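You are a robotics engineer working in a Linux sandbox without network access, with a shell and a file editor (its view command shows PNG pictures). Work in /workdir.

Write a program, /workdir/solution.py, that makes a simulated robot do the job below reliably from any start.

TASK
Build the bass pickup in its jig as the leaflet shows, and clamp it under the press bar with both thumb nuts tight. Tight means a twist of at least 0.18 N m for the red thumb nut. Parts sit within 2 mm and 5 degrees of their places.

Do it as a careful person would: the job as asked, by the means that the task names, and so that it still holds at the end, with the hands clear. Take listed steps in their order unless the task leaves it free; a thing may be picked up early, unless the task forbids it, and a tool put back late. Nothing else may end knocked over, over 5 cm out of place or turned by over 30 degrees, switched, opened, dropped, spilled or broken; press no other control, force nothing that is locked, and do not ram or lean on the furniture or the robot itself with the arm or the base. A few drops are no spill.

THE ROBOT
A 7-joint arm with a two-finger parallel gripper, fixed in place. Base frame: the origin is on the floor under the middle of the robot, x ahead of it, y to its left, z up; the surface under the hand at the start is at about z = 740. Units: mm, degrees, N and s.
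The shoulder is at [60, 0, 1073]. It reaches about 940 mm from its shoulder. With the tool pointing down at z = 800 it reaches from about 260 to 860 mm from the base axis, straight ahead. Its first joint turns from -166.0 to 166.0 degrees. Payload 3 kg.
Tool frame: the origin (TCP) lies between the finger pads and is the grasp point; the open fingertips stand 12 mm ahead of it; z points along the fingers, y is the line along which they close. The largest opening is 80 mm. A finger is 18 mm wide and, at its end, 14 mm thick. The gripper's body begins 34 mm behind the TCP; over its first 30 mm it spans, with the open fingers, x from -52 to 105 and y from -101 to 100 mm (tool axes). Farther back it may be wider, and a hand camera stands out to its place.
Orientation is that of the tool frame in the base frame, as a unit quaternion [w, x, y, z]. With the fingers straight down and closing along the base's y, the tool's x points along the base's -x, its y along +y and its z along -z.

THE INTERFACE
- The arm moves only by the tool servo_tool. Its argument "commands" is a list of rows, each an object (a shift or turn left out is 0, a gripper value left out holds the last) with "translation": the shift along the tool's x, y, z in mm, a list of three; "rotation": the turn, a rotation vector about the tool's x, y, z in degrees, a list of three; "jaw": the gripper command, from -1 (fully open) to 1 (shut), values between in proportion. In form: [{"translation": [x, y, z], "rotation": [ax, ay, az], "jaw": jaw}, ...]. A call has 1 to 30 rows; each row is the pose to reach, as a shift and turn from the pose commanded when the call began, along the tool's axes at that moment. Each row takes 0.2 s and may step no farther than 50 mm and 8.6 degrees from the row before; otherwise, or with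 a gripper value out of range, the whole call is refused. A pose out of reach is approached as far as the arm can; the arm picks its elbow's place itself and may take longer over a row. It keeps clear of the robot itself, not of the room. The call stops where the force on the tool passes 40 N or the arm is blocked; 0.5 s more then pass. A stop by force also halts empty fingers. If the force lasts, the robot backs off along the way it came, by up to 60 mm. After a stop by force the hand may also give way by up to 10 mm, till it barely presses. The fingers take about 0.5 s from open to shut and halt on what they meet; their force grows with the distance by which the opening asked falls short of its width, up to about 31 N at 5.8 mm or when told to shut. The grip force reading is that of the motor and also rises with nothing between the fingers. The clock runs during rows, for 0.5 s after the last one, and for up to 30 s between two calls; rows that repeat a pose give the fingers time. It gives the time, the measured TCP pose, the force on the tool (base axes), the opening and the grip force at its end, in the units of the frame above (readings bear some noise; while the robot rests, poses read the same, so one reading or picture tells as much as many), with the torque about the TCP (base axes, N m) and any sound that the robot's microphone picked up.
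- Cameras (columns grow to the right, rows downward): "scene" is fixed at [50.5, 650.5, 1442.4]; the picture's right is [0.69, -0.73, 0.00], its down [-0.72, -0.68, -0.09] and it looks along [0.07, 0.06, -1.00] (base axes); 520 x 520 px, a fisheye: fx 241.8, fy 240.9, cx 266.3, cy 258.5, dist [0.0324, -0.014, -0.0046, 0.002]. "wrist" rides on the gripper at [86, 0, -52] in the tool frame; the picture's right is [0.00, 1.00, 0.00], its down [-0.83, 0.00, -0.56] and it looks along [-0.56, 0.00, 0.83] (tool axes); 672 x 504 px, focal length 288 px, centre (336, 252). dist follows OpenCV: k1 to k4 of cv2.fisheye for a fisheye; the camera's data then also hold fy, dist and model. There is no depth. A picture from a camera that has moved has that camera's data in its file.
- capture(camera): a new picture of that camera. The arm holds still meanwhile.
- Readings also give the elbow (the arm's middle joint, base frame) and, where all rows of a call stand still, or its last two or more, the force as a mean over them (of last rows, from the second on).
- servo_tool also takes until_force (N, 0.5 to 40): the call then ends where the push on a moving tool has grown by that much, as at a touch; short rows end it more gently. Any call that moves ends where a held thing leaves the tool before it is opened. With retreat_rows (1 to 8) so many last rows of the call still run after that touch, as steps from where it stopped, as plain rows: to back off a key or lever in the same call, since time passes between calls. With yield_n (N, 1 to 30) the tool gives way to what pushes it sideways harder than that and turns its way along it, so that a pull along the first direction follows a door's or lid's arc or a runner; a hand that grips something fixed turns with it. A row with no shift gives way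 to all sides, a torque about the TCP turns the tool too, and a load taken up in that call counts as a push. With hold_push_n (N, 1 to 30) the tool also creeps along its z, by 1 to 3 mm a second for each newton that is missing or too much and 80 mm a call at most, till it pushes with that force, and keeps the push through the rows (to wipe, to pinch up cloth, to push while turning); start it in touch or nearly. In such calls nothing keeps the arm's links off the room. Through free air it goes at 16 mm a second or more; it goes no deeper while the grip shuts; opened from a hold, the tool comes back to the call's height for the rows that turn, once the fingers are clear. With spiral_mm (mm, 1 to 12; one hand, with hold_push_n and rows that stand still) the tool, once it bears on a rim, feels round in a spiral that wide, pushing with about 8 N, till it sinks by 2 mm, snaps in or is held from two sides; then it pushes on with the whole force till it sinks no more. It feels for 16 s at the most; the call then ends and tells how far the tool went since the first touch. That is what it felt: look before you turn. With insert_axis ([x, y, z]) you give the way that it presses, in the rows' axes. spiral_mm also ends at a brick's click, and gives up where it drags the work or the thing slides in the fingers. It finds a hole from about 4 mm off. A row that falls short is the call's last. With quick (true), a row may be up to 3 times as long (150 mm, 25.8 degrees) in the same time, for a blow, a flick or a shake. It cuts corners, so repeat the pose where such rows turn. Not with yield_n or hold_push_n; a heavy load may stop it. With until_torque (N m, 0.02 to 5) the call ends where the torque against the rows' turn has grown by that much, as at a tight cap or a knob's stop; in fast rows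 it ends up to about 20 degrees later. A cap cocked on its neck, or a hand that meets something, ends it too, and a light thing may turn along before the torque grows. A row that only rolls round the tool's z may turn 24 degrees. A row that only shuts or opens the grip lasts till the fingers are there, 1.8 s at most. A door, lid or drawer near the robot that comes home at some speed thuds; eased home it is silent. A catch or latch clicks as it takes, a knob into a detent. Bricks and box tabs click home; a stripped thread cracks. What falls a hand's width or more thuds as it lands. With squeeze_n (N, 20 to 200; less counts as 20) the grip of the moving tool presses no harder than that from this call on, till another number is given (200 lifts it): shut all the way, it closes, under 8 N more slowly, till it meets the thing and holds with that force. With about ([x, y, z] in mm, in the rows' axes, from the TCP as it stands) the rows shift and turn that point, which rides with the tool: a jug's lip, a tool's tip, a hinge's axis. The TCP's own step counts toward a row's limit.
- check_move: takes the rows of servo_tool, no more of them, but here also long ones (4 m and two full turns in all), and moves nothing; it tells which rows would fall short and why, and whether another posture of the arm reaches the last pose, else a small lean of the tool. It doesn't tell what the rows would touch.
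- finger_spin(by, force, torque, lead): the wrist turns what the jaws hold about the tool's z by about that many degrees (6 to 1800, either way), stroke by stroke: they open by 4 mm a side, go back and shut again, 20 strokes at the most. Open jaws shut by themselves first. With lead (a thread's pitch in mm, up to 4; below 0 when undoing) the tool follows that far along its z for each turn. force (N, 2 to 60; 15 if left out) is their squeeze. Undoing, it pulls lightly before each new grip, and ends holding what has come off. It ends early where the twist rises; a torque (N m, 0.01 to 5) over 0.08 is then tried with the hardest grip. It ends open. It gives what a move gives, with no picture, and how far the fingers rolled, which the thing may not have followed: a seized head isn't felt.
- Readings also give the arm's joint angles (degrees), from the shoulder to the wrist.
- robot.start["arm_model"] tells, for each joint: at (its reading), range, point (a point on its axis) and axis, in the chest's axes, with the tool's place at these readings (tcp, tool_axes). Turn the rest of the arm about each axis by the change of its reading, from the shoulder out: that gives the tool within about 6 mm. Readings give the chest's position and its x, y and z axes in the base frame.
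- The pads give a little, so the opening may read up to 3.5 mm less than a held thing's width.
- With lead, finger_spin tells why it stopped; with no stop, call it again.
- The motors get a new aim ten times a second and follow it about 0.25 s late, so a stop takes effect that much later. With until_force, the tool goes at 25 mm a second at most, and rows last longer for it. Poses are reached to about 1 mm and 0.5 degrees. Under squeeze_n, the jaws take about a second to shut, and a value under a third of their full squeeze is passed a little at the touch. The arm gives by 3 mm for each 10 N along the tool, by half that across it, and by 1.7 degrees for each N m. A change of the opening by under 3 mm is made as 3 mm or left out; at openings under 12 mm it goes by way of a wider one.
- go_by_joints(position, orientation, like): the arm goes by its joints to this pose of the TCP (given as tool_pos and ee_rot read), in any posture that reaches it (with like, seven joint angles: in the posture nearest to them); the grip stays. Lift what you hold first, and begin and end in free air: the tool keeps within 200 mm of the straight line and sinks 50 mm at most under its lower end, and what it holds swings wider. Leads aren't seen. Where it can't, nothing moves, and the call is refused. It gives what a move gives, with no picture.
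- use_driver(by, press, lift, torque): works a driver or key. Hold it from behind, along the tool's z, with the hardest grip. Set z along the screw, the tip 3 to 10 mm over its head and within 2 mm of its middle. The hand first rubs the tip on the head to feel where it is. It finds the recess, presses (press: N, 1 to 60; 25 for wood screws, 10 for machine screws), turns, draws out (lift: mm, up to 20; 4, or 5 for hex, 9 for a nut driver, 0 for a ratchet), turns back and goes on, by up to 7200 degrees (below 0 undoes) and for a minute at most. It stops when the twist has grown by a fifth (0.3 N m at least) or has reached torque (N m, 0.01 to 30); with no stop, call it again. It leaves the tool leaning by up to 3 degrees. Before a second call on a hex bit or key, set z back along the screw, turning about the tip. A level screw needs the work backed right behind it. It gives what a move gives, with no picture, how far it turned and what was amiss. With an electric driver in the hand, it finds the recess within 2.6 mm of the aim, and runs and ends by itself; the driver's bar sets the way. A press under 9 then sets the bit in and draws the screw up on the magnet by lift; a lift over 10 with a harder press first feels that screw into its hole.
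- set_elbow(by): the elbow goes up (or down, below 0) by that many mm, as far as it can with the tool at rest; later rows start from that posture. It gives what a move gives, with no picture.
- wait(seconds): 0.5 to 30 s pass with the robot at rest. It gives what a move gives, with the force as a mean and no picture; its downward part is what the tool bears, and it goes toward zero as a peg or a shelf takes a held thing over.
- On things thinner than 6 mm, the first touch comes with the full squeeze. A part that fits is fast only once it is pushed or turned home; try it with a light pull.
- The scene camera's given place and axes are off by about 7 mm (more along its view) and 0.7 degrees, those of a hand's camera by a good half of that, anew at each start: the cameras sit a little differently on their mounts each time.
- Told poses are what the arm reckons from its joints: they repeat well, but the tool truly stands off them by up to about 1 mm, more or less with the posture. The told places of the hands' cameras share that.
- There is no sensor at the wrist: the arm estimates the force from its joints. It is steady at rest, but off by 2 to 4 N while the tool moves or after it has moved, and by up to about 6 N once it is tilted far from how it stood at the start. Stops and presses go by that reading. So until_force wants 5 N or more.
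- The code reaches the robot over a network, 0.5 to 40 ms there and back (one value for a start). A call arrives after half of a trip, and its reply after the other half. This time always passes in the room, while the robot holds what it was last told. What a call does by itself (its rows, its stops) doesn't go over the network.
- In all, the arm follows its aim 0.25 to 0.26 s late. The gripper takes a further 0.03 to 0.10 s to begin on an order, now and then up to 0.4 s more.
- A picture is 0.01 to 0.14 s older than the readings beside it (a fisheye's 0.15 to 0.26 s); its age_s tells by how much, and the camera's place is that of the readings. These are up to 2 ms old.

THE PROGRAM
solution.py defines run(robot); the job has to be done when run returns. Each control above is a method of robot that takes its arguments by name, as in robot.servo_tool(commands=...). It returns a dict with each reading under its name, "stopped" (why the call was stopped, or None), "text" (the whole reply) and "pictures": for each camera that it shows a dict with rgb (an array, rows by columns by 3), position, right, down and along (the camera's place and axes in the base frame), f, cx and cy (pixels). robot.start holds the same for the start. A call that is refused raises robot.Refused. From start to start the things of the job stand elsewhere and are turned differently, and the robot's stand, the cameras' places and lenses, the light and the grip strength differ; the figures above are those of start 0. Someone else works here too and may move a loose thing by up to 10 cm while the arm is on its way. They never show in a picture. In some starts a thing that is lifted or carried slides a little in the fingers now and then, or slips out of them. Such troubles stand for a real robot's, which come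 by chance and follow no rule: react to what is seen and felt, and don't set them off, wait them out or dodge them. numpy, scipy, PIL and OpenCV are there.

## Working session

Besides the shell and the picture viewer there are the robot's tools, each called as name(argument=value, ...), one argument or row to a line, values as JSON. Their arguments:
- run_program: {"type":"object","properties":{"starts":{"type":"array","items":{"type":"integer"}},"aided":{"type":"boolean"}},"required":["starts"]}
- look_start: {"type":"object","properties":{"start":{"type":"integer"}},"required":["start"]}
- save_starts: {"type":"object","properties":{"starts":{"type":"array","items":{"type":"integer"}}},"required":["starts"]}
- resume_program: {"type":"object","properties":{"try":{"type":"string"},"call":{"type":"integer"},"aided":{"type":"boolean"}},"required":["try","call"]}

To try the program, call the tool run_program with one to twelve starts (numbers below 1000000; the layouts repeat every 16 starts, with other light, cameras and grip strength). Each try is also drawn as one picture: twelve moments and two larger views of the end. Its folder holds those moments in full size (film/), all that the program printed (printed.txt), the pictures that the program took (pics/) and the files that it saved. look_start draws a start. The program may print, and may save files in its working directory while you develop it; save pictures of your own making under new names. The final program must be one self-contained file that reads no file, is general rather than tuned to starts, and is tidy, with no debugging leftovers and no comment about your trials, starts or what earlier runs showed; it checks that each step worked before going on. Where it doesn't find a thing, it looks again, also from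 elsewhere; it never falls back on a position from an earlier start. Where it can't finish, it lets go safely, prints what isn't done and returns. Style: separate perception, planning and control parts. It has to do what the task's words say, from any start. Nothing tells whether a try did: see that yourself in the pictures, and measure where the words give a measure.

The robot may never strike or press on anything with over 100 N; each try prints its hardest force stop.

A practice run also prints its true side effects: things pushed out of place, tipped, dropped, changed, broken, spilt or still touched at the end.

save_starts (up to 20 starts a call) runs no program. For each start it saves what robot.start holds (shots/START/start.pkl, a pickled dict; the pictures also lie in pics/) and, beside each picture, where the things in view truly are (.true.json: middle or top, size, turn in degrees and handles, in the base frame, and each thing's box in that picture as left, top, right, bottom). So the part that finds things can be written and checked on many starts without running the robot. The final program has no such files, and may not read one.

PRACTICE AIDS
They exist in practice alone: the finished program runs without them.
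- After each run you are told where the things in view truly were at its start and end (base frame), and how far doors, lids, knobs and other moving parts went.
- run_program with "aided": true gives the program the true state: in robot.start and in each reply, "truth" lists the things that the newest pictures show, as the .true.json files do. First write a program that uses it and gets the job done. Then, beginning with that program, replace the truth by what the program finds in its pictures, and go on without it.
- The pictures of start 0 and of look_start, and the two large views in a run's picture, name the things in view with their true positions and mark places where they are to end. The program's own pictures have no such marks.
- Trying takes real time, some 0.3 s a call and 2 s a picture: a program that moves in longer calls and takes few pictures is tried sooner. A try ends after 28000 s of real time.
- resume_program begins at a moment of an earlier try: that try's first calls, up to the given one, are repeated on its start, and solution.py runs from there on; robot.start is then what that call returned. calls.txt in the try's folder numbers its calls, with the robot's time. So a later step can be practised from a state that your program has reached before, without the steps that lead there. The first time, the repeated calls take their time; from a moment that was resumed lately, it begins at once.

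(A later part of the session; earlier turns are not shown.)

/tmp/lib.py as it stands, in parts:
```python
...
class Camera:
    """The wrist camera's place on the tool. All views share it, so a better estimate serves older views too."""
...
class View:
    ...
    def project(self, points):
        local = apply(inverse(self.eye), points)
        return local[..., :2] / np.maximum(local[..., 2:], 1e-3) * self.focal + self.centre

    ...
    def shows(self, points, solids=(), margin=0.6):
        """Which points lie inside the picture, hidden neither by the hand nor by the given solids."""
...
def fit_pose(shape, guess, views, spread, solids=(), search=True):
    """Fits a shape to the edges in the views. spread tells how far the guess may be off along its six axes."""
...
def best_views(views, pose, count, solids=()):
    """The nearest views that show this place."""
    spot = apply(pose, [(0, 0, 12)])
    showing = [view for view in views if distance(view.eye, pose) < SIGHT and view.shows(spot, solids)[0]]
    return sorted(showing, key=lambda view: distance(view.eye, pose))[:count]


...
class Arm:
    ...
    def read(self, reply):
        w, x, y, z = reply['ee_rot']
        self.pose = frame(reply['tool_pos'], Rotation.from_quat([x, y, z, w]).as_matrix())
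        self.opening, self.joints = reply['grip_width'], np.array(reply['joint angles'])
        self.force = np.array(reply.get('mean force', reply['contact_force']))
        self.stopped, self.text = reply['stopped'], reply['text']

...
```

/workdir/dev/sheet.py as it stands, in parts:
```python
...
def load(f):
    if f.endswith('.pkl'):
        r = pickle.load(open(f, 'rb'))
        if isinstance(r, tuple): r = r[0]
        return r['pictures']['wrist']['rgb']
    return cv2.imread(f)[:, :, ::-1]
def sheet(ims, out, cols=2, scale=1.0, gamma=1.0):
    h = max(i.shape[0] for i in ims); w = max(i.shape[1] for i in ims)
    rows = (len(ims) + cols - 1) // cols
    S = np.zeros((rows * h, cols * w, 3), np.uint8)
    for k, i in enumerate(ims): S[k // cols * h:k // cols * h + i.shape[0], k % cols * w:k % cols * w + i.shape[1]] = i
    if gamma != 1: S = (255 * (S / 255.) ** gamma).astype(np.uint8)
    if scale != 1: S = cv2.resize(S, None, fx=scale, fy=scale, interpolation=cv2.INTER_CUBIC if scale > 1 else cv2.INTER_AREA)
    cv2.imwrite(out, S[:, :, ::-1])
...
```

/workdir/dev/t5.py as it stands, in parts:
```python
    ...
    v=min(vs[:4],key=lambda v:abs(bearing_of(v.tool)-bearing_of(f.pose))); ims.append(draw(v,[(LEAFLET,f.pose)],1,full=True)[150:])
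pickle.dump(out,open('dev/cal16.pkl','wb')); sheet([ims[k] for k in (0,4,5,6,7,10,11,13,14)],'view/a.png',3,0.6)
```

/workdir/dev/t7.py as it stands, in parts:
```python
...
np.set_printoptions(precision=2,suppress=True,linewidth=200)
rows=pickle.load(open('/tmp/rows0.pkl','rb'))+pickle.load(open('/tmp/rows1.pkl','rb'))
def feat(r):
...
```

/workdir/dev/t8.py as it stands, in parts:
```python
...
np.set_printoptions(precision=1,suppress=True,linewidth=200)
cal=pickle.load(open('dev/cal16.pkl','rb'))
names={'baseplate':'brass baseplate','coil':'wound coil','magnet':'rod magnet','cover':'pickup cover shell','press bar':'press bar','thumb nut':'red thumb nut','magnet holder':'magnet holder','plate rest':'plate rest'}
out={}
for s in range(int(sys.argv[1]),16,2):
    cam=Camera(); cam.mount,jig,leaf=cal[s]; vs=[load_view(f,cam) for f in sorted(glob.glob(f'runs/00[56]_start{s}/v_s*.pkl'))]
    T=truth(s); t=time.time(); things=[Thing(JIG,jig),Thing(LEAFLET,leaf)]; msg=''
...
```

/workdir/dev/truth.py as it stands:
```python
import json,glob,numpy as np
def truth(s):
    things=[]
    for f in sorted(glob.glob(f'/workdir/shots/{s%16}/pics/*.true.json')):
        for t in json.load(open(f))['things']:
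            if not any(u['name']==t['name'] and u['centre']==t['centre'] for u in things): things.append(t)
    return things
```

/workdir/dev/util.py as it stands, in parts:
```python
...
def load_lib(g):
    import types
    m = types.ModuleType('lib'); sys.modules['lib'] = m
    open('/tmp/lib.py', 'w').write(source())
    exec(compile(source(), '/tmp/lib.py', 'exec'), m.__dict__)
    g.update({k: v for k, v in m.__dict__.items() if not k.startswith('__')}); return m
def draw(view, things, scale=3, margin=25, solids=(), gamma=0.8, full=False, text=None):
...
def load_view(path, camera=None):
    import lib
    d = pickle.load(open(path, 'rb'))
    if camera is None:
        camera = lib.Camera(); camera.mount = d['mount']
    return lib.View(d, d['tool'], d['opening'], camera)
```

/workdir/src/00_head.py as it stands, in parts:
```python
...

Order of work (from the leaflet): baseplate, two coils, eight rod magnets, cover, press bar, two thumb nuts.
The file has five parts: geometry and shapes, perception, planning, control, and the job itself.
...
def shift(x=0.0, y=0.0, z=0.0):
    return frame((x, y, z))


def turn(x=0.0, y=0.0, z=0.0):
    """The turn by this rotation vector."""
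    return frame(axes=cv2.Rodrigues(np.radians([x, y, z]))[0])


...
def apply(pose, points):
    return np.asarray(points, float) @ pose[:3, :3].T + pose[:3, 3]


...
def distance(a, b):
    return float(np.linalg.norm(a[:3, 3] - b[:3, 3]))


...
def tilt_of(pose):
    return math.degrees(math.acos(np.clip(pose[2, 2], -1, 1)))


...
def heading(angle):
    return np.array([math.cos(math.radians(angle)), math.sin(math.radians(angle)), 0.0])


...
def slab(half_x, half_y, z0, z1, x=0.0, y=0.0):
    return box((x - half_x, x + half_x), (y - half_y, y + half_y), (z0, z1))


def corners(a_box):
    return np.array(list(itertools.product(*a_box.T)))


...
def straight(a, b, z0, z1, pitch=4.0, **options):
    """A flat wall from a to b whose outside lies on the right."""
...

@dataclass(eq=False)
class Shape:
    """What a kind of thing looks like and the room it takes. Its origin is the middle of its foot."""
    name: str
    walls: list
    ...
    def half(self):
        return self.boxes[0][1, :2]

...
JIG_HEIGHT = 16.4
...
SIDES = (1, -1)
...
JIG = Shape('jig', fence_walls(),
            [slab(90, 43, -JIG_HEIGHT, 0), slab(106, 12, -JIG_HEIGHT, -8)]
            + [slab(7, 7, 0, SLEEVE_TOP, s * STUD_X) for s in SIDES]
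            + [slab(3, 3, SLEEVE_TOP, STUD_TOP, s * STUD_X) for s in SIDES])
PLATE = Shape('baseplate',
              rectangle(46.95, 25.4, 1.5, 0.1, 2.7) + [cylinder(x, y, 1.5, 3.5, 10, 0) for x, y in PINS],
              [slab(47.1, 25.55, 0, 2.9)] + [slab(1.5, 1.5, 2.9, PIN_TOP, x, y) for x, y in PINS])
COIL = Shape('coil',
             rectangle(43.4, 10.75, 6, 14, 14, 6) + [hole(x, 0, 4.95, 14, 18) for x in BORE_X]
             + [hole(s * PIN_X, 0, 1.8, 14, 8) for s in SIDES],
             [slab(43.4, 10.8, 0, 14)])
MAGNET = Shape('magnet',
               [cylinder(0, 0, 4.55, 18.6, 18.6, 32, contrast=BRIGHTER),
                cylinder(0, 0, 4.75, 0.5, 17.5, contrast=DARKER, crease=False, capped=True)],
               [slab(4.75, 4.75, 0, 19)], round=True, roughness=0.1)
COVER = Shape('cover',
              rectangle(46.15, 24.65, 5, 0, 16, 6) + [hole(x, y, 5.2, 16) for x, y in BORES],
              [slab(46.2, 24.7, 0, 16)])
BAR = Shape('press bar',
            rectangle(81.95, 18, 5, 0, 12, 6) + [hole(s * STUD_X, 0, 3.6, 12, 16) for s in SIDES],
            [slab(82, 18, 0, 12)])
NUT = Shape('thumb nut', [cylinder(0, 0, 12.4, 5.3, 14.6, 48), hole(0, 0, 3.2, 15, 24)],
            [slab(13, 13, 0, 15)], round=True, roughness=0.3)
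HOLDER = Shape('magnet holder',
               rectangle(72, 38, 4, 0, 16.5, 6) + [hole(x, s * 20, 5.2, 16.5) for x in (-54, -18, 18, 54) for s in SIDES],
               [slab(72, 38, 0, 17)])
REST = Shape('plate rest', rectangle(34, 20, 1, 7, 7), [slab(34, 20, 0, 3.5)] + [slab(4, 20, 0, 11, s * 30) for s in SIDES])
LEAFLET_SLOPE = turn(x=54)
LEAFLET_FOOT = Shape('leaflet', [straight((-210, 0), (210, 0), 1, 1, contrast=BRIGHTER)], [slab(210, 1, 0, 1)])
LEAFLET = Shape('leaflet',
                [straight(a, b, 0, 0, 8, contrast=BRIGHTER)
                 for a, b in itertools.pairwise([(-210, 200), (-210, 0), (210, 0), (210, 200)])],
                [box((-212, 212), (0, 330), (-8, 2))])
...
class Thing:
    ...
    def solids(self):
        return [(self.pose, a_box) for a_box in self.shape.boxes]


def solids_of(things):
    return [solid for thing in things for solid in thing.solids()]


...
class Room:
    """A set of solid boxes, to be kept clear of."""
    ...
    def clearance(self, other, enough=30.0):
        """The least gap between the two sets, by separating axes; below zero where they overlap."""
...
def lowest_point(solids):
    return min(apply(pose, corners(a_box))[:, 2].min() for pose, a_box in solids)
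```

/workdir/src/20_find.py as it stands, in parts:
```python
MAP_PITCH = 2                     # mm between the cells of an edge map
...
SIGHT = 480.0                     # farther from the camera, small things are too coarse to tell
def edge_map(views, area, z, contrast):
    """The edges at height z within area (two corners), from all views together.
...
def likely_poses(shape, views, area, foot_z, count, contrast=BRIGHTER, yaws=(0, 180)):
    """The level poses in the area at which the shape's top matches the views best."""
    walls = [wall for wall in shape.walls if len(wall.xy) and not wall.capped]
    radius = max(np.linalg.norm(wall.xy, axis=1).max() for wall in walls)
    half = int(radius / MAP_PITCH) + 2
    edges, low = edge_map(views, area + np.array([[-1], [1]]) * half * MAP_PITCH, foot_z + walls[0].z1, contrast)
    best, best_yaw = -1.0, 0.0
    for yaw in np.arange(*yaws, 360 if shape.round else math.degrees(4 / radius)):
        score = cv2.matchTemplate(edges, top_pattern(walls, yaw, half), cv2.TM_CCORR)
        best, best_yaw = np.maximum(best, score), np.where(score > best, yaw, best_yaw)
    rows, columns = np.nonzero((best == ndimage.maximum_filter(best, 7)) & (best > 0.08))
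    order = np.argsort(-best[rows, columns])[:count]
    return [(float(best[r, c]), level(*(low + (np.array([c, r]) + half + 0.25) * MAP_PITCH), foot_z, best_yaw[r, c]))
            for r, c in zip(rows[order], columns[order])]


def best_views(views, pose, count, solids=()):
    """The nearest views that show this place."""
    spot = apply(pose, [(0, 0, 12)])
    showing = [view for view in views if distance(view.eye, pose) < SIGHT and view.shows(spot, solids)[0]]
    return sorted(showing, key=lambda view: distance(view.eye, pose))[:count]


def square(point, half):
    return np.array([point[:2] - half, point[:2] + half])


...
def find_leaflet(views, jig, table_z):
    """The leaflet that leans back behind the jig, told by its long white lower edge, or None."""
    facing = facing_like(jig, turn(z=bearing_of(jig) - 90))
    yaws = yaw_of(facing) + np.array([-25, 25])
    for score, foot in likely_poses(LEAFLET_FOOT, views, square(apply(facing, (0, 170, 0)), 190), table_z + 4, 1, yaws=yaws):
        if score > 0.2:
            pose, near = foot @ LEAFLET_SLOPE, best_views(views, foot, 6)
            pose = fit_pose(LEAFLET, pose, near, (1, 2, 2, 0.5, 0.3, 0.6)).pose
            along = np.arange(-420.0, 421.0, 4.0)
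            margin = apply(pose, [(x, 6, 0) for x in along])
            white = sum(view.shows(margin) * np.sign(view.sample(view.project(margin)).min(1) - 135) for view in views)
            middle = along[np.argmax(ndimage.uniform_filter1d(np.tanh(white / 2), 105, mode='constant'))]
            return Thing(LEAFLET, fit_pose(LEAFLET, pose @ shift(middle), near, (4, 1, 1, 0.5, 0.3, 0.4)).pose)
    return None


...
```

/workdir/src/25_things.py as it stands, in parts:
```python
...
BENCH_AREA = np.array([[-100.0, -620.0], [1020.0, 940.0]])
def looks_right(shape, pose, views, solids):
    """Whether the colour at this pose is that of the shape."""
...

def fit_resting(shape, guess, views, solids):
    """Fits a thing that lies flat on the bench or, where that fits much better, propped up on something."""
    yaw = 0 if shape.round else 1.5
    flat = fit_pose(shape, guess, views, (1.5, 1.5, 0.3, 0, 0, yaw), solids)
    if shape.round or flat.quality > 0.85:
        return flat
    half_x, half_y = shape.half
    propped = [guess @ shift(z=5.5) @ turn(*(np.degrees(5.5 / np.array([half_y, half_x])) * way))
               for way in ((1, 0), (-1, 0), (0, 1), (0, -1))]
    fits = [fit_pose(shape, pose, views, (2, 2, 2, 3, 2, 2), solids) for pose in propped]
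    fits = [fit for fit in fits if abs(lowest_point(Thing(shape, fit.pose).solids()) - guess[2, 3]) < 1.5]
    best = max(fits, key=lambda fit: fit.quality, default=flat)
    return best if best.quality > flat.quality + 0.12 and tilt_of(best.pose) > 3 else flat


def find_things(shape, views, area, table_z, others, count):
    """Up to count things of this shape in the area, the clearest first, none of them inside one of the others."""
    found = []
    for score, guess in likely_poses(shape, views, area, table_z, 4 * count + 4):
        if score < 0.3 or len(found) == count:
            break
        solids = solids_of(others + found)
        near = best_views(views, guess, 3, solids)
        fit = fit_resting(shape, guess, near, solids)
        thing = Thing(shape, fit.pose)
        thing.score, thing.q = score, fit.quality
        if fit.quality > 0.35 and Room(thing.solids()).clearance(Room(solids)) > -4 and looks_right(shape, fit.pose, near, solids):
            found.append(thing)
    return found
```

```bash
cd /workdir; cat > dev/t9.py <<'E'
import sys; sys.path.insert(0,'dev')
from util import *; load_lib(globals())
np.set_printoptions(precision=2,suppress=True,linewidth=200)
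cal=pickle.load(open('dev/cal16.pkl','rb')); rows=pickle.load(open('/tmp/rows0.pkl','rb'))+pickle.load(open('/tmp/rows1.pkl','rb'))
ims=[]
for s in (1,2,7,9,10,11,12,14):
    cam=Camera(); cam.mount,jig,leaf=cal[s]; vs=[load_view(f,cam) for f in sorted(glob.glob(f'runs/00[56]_start{s}/v_s*.pkl'))]
    c=[r for r in rows if r['s']==s and r['shape']==('plate rest' if s not in (2,9,12,14) else 'baseplate')]
    r=c[0]; print(s,[(round(r['score'],2),r['pose'][:2,3].round().tolist()) for r in c[:3]])
    v=best_views(vs,r['pose'],1)[0]
    p=v.project(r['pose'][:3,3]).astype(int); x0,y0=np.clip(p-[75,60],0,[672-150,504-120])
    im=cv2.resize(v.image[y0:y0+120,x0:x0+150].astype(np.uint8),None,fx=2,fy=2,interpolation=cv2.INTER_CUBIC); cv2.putText(im,str(s),(3,14),0,.5,(255,255,0)); ims.append(im)
sheet(ims,'view/a.png',4,1)
E
python3 dev/t9.py; python3 -c "
import sys; sys.path.insert(0,'dev')
from truth import truth
for s in range(16):
  for t in truth(s):
    if 'rest' in t['name'] or (t['tilt']>0): print(s,t['name'],t['centre'],t['size'],t['yaw'],t['tilt'],t['foot_top_z'])
"
```

```text
1 [(0.56, [585.0, 399.0]), (0.38, [657.0, 127.0]), (0.37, [808.0, -166.0])]
2 [(0.59, [584.0, 415.0]), (0.57, [710.0, 498.0]), (0.36, [809.0, 95.0])]
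7 [(0.52, [272.0, 697.0]), (0.38, [685.0, 525.0]), (0.37, [59.0, 750.0])]
9 [(0.61, [600.0, 457.0]), (0.45, [636.0, 637.0]), (0.33, [824.0, 264.0])]
10 [(0.63, [585.0, 300.0]), (0.45, [760.0, -233.0]), (0.42, [657.0, 170.0])]
11 [(0.59, [585.0, 400.0]), (0.49, [703.0, 55.0]), (0.46, [700.0, -43.0])]
12 [(0.62, [570.0, 387.0]), (0.47, [500.0, 593.0]), (0.37, [765.0, 125.0])]
14 [(0.71, [267.0, 463.0]), (0.42, [275.0, 772.0]), (0.31, [750.0, 552.0])]
2 brass baseplate [583.0, 414.0, 753.0] [94.0, 51.0, 12.0] 154.0 9 [740.0, 767.0]
2 plate rest [626.0, 415.0, 745.0] [68.0, 40.0, 11.0] -103.0 0 [740.0, 751.0]
9 brass baseplate [598.0, 457.0, 753.0] [94.0, 51.0, 12.0] -125.0 8 [740.0, 767.0]
12 brass baseplate [570.0, 385.0, 754.0] [94.0, 51.0, 12.0] -180.0 15 [740.0, 768.0]
12 plate rest [597.0, 431.0, 745.0] [68.0, 40.0, 11.0] -96.0 0 [740.0, 751.0]
14 brass baseplate [266.0, 463.0, 752.0] [94.0, 51.0, 12.0] -117.0 7 [740.0, 763.0]
```

View /workdir/view/a.png

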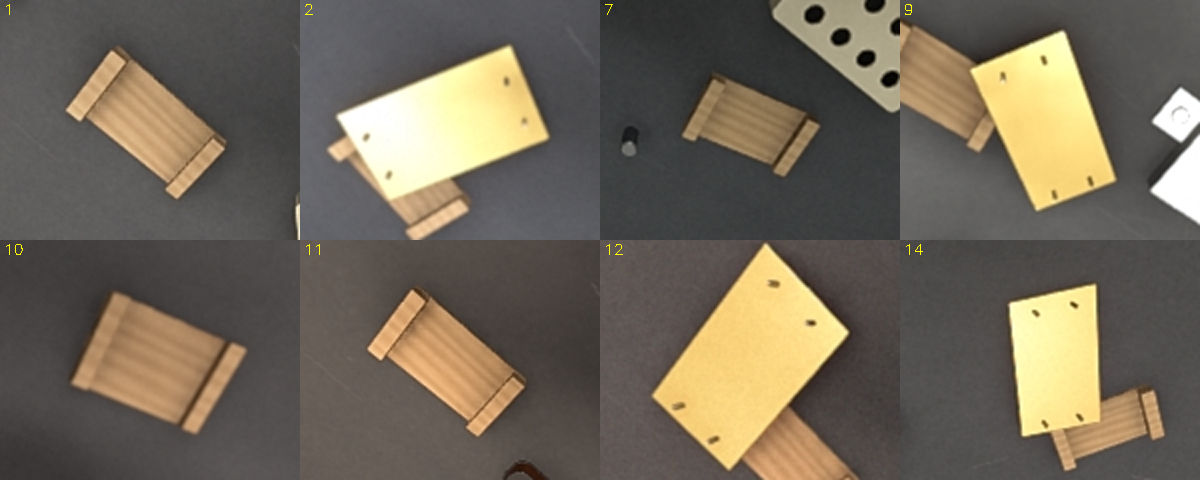

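```bash
cd /workdir; python3 - <<'E'
s=open('src/00_head.py').read()
a=s.index("REST = Shape("); b=s.index("LEAFLET_SLOPE =")
s=s[:a]+'''REST = Shape('plate rest',
             [straight((-25 * s, -16 * s), (25 * s, -16 * s), 0, 3.5) for s in SIDES]
             + [straight(s * np.array(a), s * np.array(b), 0, 11, 3) for s in SIDES
                for a, b in (((34, -19), (34, 19)), ((27, -20), (33, -20)), ((33, 20), (27, 20)))],
             [slab(34, 20, 0, 3.5)] + [slab(4, 20, 0, 11, s * 30) for s in SIDES])
'''+s[b:]
open('src/00_head.py','w').write(s)
s=open('src/20_find.py').read()
s=s.replace('''    edges, low = edge_map(views, area + np.array([[-1], [1]]) * half * MAP_PITCH, foot_z + walls[0].z1, contrast)
''','''    top_z = foot_z + np.average([wall.z1 for wall in walls], weights=[len(wall.xy) for wall in walls])
    edges, low = edge_map(views, area + np.array([[-1], [1]]) * half * MAP_PITCH, top_z, contrast)
''')
open('src/20_find.py','w').write(s)
s=open('src/25_things.py').read()
a=s.index("def fit_resting"); b=s.index("def find_things")
s=s[:a]+'''def fit_resting(shape, guess, views, solids):
    """Fits a thing that lies flat on the bench or, where that fits much better, propped up on something."""
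    flat = fit_pose(shape, guess, views, (1.5, 1.5, 0.3, 0, 0, 0 if shape.round else 1.5), solids)
    if shape.round or shape not in PARTS or flat.quality > 0.8:
        return flat
    fits = []
    for way in (heading(angle)[:2] for angle in range(0, 360, 45)):
        raised = guess @ shift(z=7) @ turn(*way * math.degrees(7 / (np.abs(way) @ shape.half[::-1])))
        fit = fit_pose(shape, raised, views, (2, 2, 2, 3, 2, 2), solids)
        if abs(lowest_point(Thing(shape, fit.pose).solids()) - guess[2, 3]) < 2.5 and tilt_of(fit.pose) > 4:
            fits.append(fit)
    best = max(fits, key=lambda fit: fit.quality, default=flat)
    return best if best.quality > flat.quality + 0.15 else flat


'''+s[b:]
s=s.replace("if score < 0.3 or","if score < 0.25 or")
open('src/25_things.py','w').write(s)
s=open('src/00_head.py').read()
s=s.replace('''

@dataclass(eq=False)
class Thing:''','''PARTS = (PLATE, COIL, MAGNET, COVER, BAR, NUT)


@dataclass(eq=False)
class Thing:''')
open('src/00_head.py','w').write(s)
E
cat > dev/t9.py <<'E'
import sys; sys.path.insert(0,'dev')
from util import *; load_lib(globals())
np.set_printoptions(precision=2,suppress=True,linewidth=200)
cal=pickle.load(open('dev/cal16.pkl','rb')); inv={**pickle.load(open('dev/inv0.pkl','rb')),**pickle.load(open('dev/inv1.pkl','rb'))}
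S={x.name:x for x in (JIG,HOLDER,REST)+PARTS}; S['LEAF']=LEAFLET
ims=[]
for s in range(16):
    cam=Camera(); cam.mount,jig,leaf=cal[s]; vs=[load_view(f,cam) for f in sorted(glob.glob(f'runs/00[56]_start{s}/v_s*.pkl'))]
    things=[Thing(S[n],p) for n,p in inv[s] if n in ('jig','LEAF','magnet holder','cover','press bar')]
    p=find_things(PLATE,vs,BENCH_AREA,jig[2,3]-JIG_HEIGHT,things,1)
    r=find_things(REST,vs,BENCH_AREA,jig[2,3]-JIG_HEIGHT,things+p,2)
    print(s,'plate tilt %.0f q %.2f'%(tilt_of(p[0].pose),p[0].q),[(round(x.score,2),round(x.q,2),x.pose[:2,3].round().tolist()) for x in r])
    if r and s in (1,2,7,9,10,11,12,14):
        v=best_views(vs,r[0].pose,1)[0]; ims.append(draw(v,[(REST,r[0].pose)]+([(PLATE,p[0].pose)] if distance(p[0].pose,r[0].pose)<90 else []),2,10))
sheet(ims,'view/a.png',4,1)
E
python3 dev/t9.py
```

```text
0 plate tilt 0 q 0.76 [(0.46, 0.66, [582.0, 499.0])]
1 plate tilt 0 q 0.83 [(0.5, 0.55, [584.0, 399.0])]
2 plate tilt 8 q 0.91 []
3 plate tilt 0 q 0.72 [(0.52, 0.63, [582.0, 500.0])]
4 plate tilt 0 q 0.73 [(0.53, 0.66, [632.0, 550.0])]
5 plate tilt 0 q 0.80 [(0.43, 0.57, [412.0, 553.0])]
6 plate tilt 0 q 0.73 [(0.47, 0.66, [631.0, 550.0])]
7 plate tilt 0 q 0.92 [(0.45, 0.61, [271.0, 694.0])]
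8 plate tilt 0 q 0.59 [(0.46, 0.66, [584.0, 550.0])]
9 plate tilt 7 q 0.96 [(0.35, 0.66, [581.0, 518.0])]
10 plate tilt 0 q 0.87 [(0.54, 0.48, [589.0, 300.0])]
11 plate tilt 0 q 0.71 [(0.53, 0.72, [588.0, 400.0])]
12 plate tilt 13 q 0.89 []
13 plate tilt 0 q 0.80 [(0.48, 0.58, [583.0, 601.0])]
14 plate tilt 6 q 0.93 [(0.52, 0.59, [264.0, 534.0])]
15 plate tilt 0 q 0.94 [(0.51, 0.63, [588.0, 400.0])]
```

View /workdir/view/a.png

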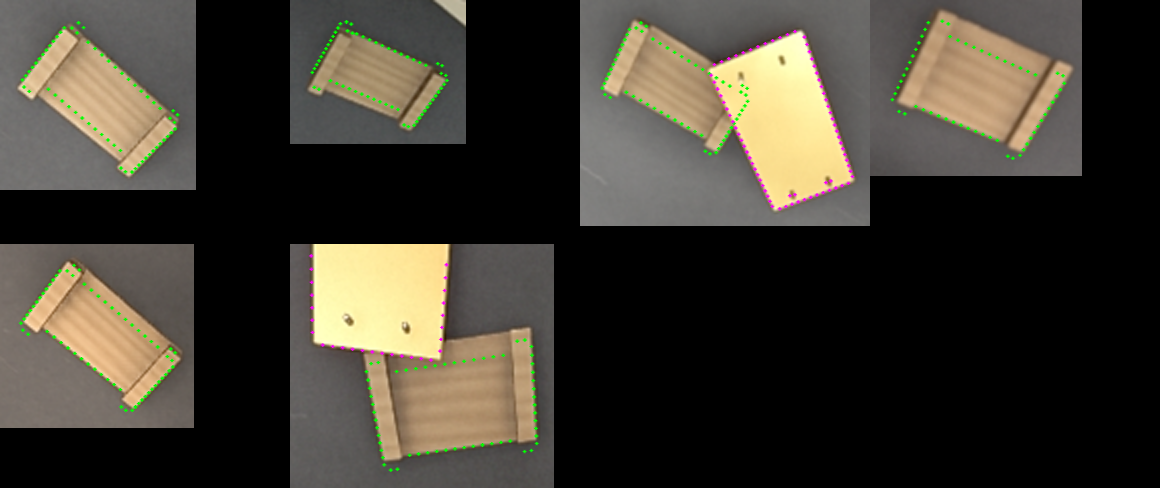

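```bash
cd /workdir; sed -i 's/straight((-25 \* s, -16 \* s), (25 \* s, -16 \* s), 0, 3.5)/straight((-25 * s, -20 * s), (25 * s, -20 * s), 0, 3.5)/' src/00_head.py
sed -i 's/^    print(s,.plate tilt.*$/&\n    if s in (2,12): print([(round(a,2),b[:2,3].round().tolist(),round(yaw_of(b))) for a,b in likely_poses(REST,vs,square(p[0].pose[:3,3],90),740,5)])/' dev/t9.py; python3 dev/t9.py
```

```text
0 plate tilt 0 q 0.76 [(0.54, 0.81, [586.0, 499.0])]
1 plate tilt 0 q 0.83 [(0.6, 0.87, [586.0, 399.0])]
2 plate tilt 8 q 0.91 []
[(0.36, [626.0, 416.0], 78), (0.34, [574.0, 426.0], 156), (0.33, [570.0, 414.0], 156), (0.3, [624.0, 406.0], 78), (0.28, [616.0, 410.0], 66)]
3 plate tilt 0 q 0.72 [(0.6, 0.79, [585.0, 500.0])]
4 plate tilt 0 q 0.73 [(0.65, 0.79, [635.0, 550.0])]
5 plate tilt 0 q 0.80 [(0.54, 0.69, [414.0, 555.0])]
6 plate tilt 0 q 0.73 [(0.61, 0.8, [635.0, 550.0])]
7 plate tilt 0 q 0.92 [(0.52, 0.77, [273.0, 696.0])]
8 plate tilt 0 q 0.59 [(0.56, 0.8, [583.0, 550.0])]
9 plate tilt 7 q 0.96 [(0.41, 0.77, [584.0, 518.0])]
10 plate tilt 0 q 0.87 [(0.68, 0.67, [585.0, 300.0])]
11 plate tilt 0 q 0.71 [(0.63, 0.87, [585.0, 400.0])]
12 plate tilt 13 q 0.89 [(0.34, 0.76, [597.0, 431.0])]
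[(0.4, [584.0, 382.0], 0), (0.38, [556.0, 382.0], 0), (0.34, [598.0, 434.0], 84), (0.32, [598.0, 396.0], 90), (0.31, [556.0, 392.0], 0)]
13 plate tilt 0 q 0.80 [(0.55, 0.65, [586.0, 601.0])]
14 plate tilt 6 q 0.93 [(0.55, 0.74, [263.0, 530.0])]
15 plate tilt 0 q 0.94 [(0.66, 0.84, [585.0, 400.0])]
```

View /workdir/view/a.png

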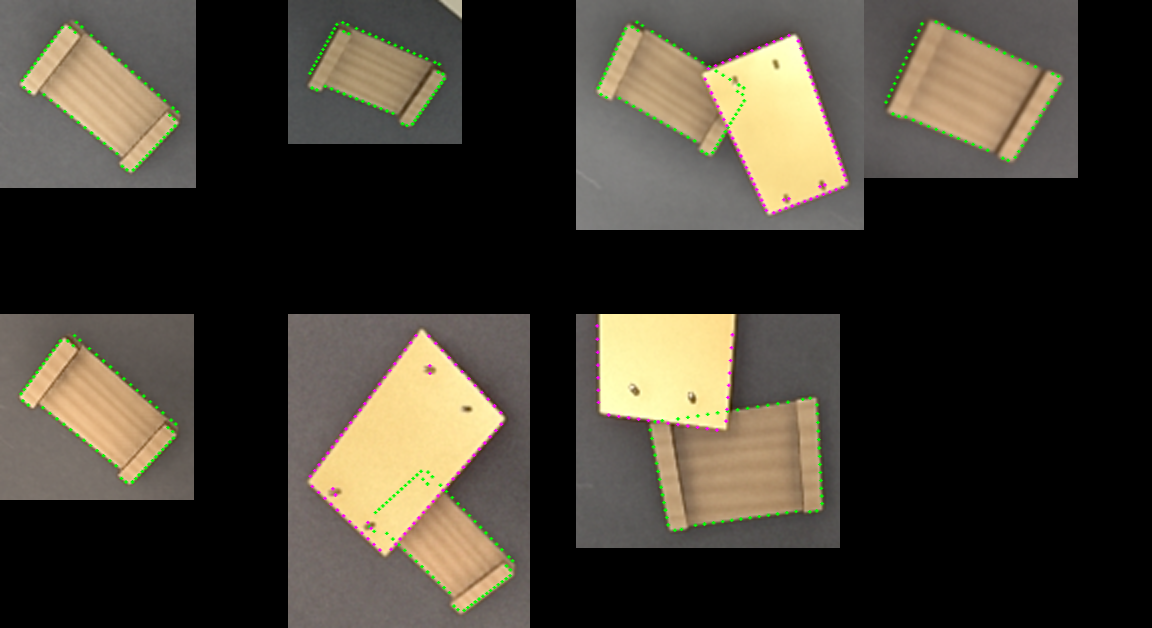

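```bash
cd /workdir; python3 - <<'E'
s=open('src/20_find.py').read()
a=s.index("def best_views"); b=s.index("def square")
s=s[:a]+'''def best_views(views, shape, pose, count, solids=()):
    """The nearest views that show a good part of this thing's top."""
    spots = apply(pose, corners(slab(*0.7 * shape.half, shape.height, shape.height)))
    showing = [view for view in views if distance(view.eye, pose) < SIGHT and view.shows(spots, solids).mean() >= 0.5]
    return sorted(showing, key=lambda view: distance(view.eye, pose))[:count]


'''+s[b:]
s=s.replace("best_views(views, foot, 6)","best_views(views, LEAFLET_FOOT, foot, 6)")
open('src/20_find.py','w').write(s)
s=open('src/25_things.py').read()
a=s.index("def find_things")
s=s[:a]+'''def find_things(shape, views, area, table_z, others, count):
    """Up to count things of this shape in the area, the clearest first, none of them inside one of the others."""
    found = []
    for score, guess in likely_poses(shape, views, area, table_z, 3 * count + 20):
        if score < 0.25 or len(found) == count:
            break
        solids = solids_of(others + found)
        near = best_views(views, shape, guess, 3, solids)
        if looks_right(shape, guess, near, solids):
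            fit = fit_resting(shape, guess, near, solids)
            core = [(fit.pose, slab(*shape.half / 2, 0.5, shape.height))]
            if fit.quality > 0.45 and Room(core).clearance(Room(solids)) > 0:
                found.append(Thing(shape, fit.pose))
                found[-1].score, found[-1].q = score, fit.quality
    return found
'''
open('src/25_things.py','w').write(s)
E
export OMP_NUM_THREADS=1 OPENBLAS_NUM_THREADS=1; (python3 dev/t8.py 0 > /tmp/a0 2>&1 &  python3 dev/t8.py 1 > /tmp/a1 2>&1; wait); cat /tmp/a0 /tmp/a1
cat > dev/inv.py <<'E'
import pickle, lib, numpy as np, cv2
S={x.name:x for x in (lib.JIG,lib.HOLDER,lib.REST)+lib.PARTS}; S['LEAF']=lib.LEAFLET
INV={**pickle.load(open('/workdir/dev/inv0.pkl','rb')),**pickle.load(open('/workdir/dev/inv1.pkl','rb'))}
def things(s): return [lib.Thing(S[n],p.copy()) for n,p in INV[s]]
COL={'jig':(150,150,255),'magnet holder':(200,160,100),'plate rest':(200,160,100),'baseplate':(255,255,0),'coil':(0,255,0),'magnet':(255,255,255),'cover':(255,220,200),'press bar':(180,90,60),'thumb nut':(255,0,0),'leaflet':(120,120,120)}
def plot(ts,text='',k=0.4,extra=()):
    im=np.zeros((int(1050*k),int(1400*k),3),np.uint8)
    P=lambda p:np.c_[(900-np.atleast_2d(p)[:,1])*k,(1000-np.atleast_2d(p)[:,0])*k]
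    c=P([60,0])[0].astype(int); cv2.circle(im,tuple(int(v) for v in c),int(792*k),(70,70,70))
    for col,solids in [(COL[t.shape.name],t.solids()) for t in ts]+list(extra):
        for pose,b in solids:
            h=cv2.convexHull((P(lib.apply(pose,lib.corners(b)))*16).astype(np.int32)); cv2.polylines(im,[h],True,col,1,cv2.LINE_AA,4)
    cv2.putText(im,text,(5,20),0,0.6,(255,255,255)); return im
E
cat > dev/t10.py <<'E'
import sys; sys.path.insert(0,'dev')
from util import *; load_lib(globals()); import inv
sheet([inv.plot(inv.things(s),str(s),0.3) for s in range(16)],'view/a.png',4)
E
python3 dev/t10.py
```

```text
0 29 
2 32  [baseplate d0 tilt 9] <baseplate tilt 8 q0.91>
4 33 
6 31  magnet:9(0.74/0.84 vs 0.40/0.77)
8 30  <baseplate tilt 5 q0.84>
10 37  coil:1 [coil d79 tilt 0] magnet:9(0.77/0.68 vs 0.52/0.65)
12 37  [baseplate d2 tilt 15] <baseplate tilt 13 q0.89>
14 34  [baseplate d1 tilt 7] <baseplate tilt 6 q0.91>
1 29 
3 30 
5 33 
7 31 
9 31  baseplate:2(0.61/0.96 vs 0.26/0.60) [baseplate d2 tilt 8] <baseplate tilt 7 q0.96>
11 32 
13 34 
15 35 
```

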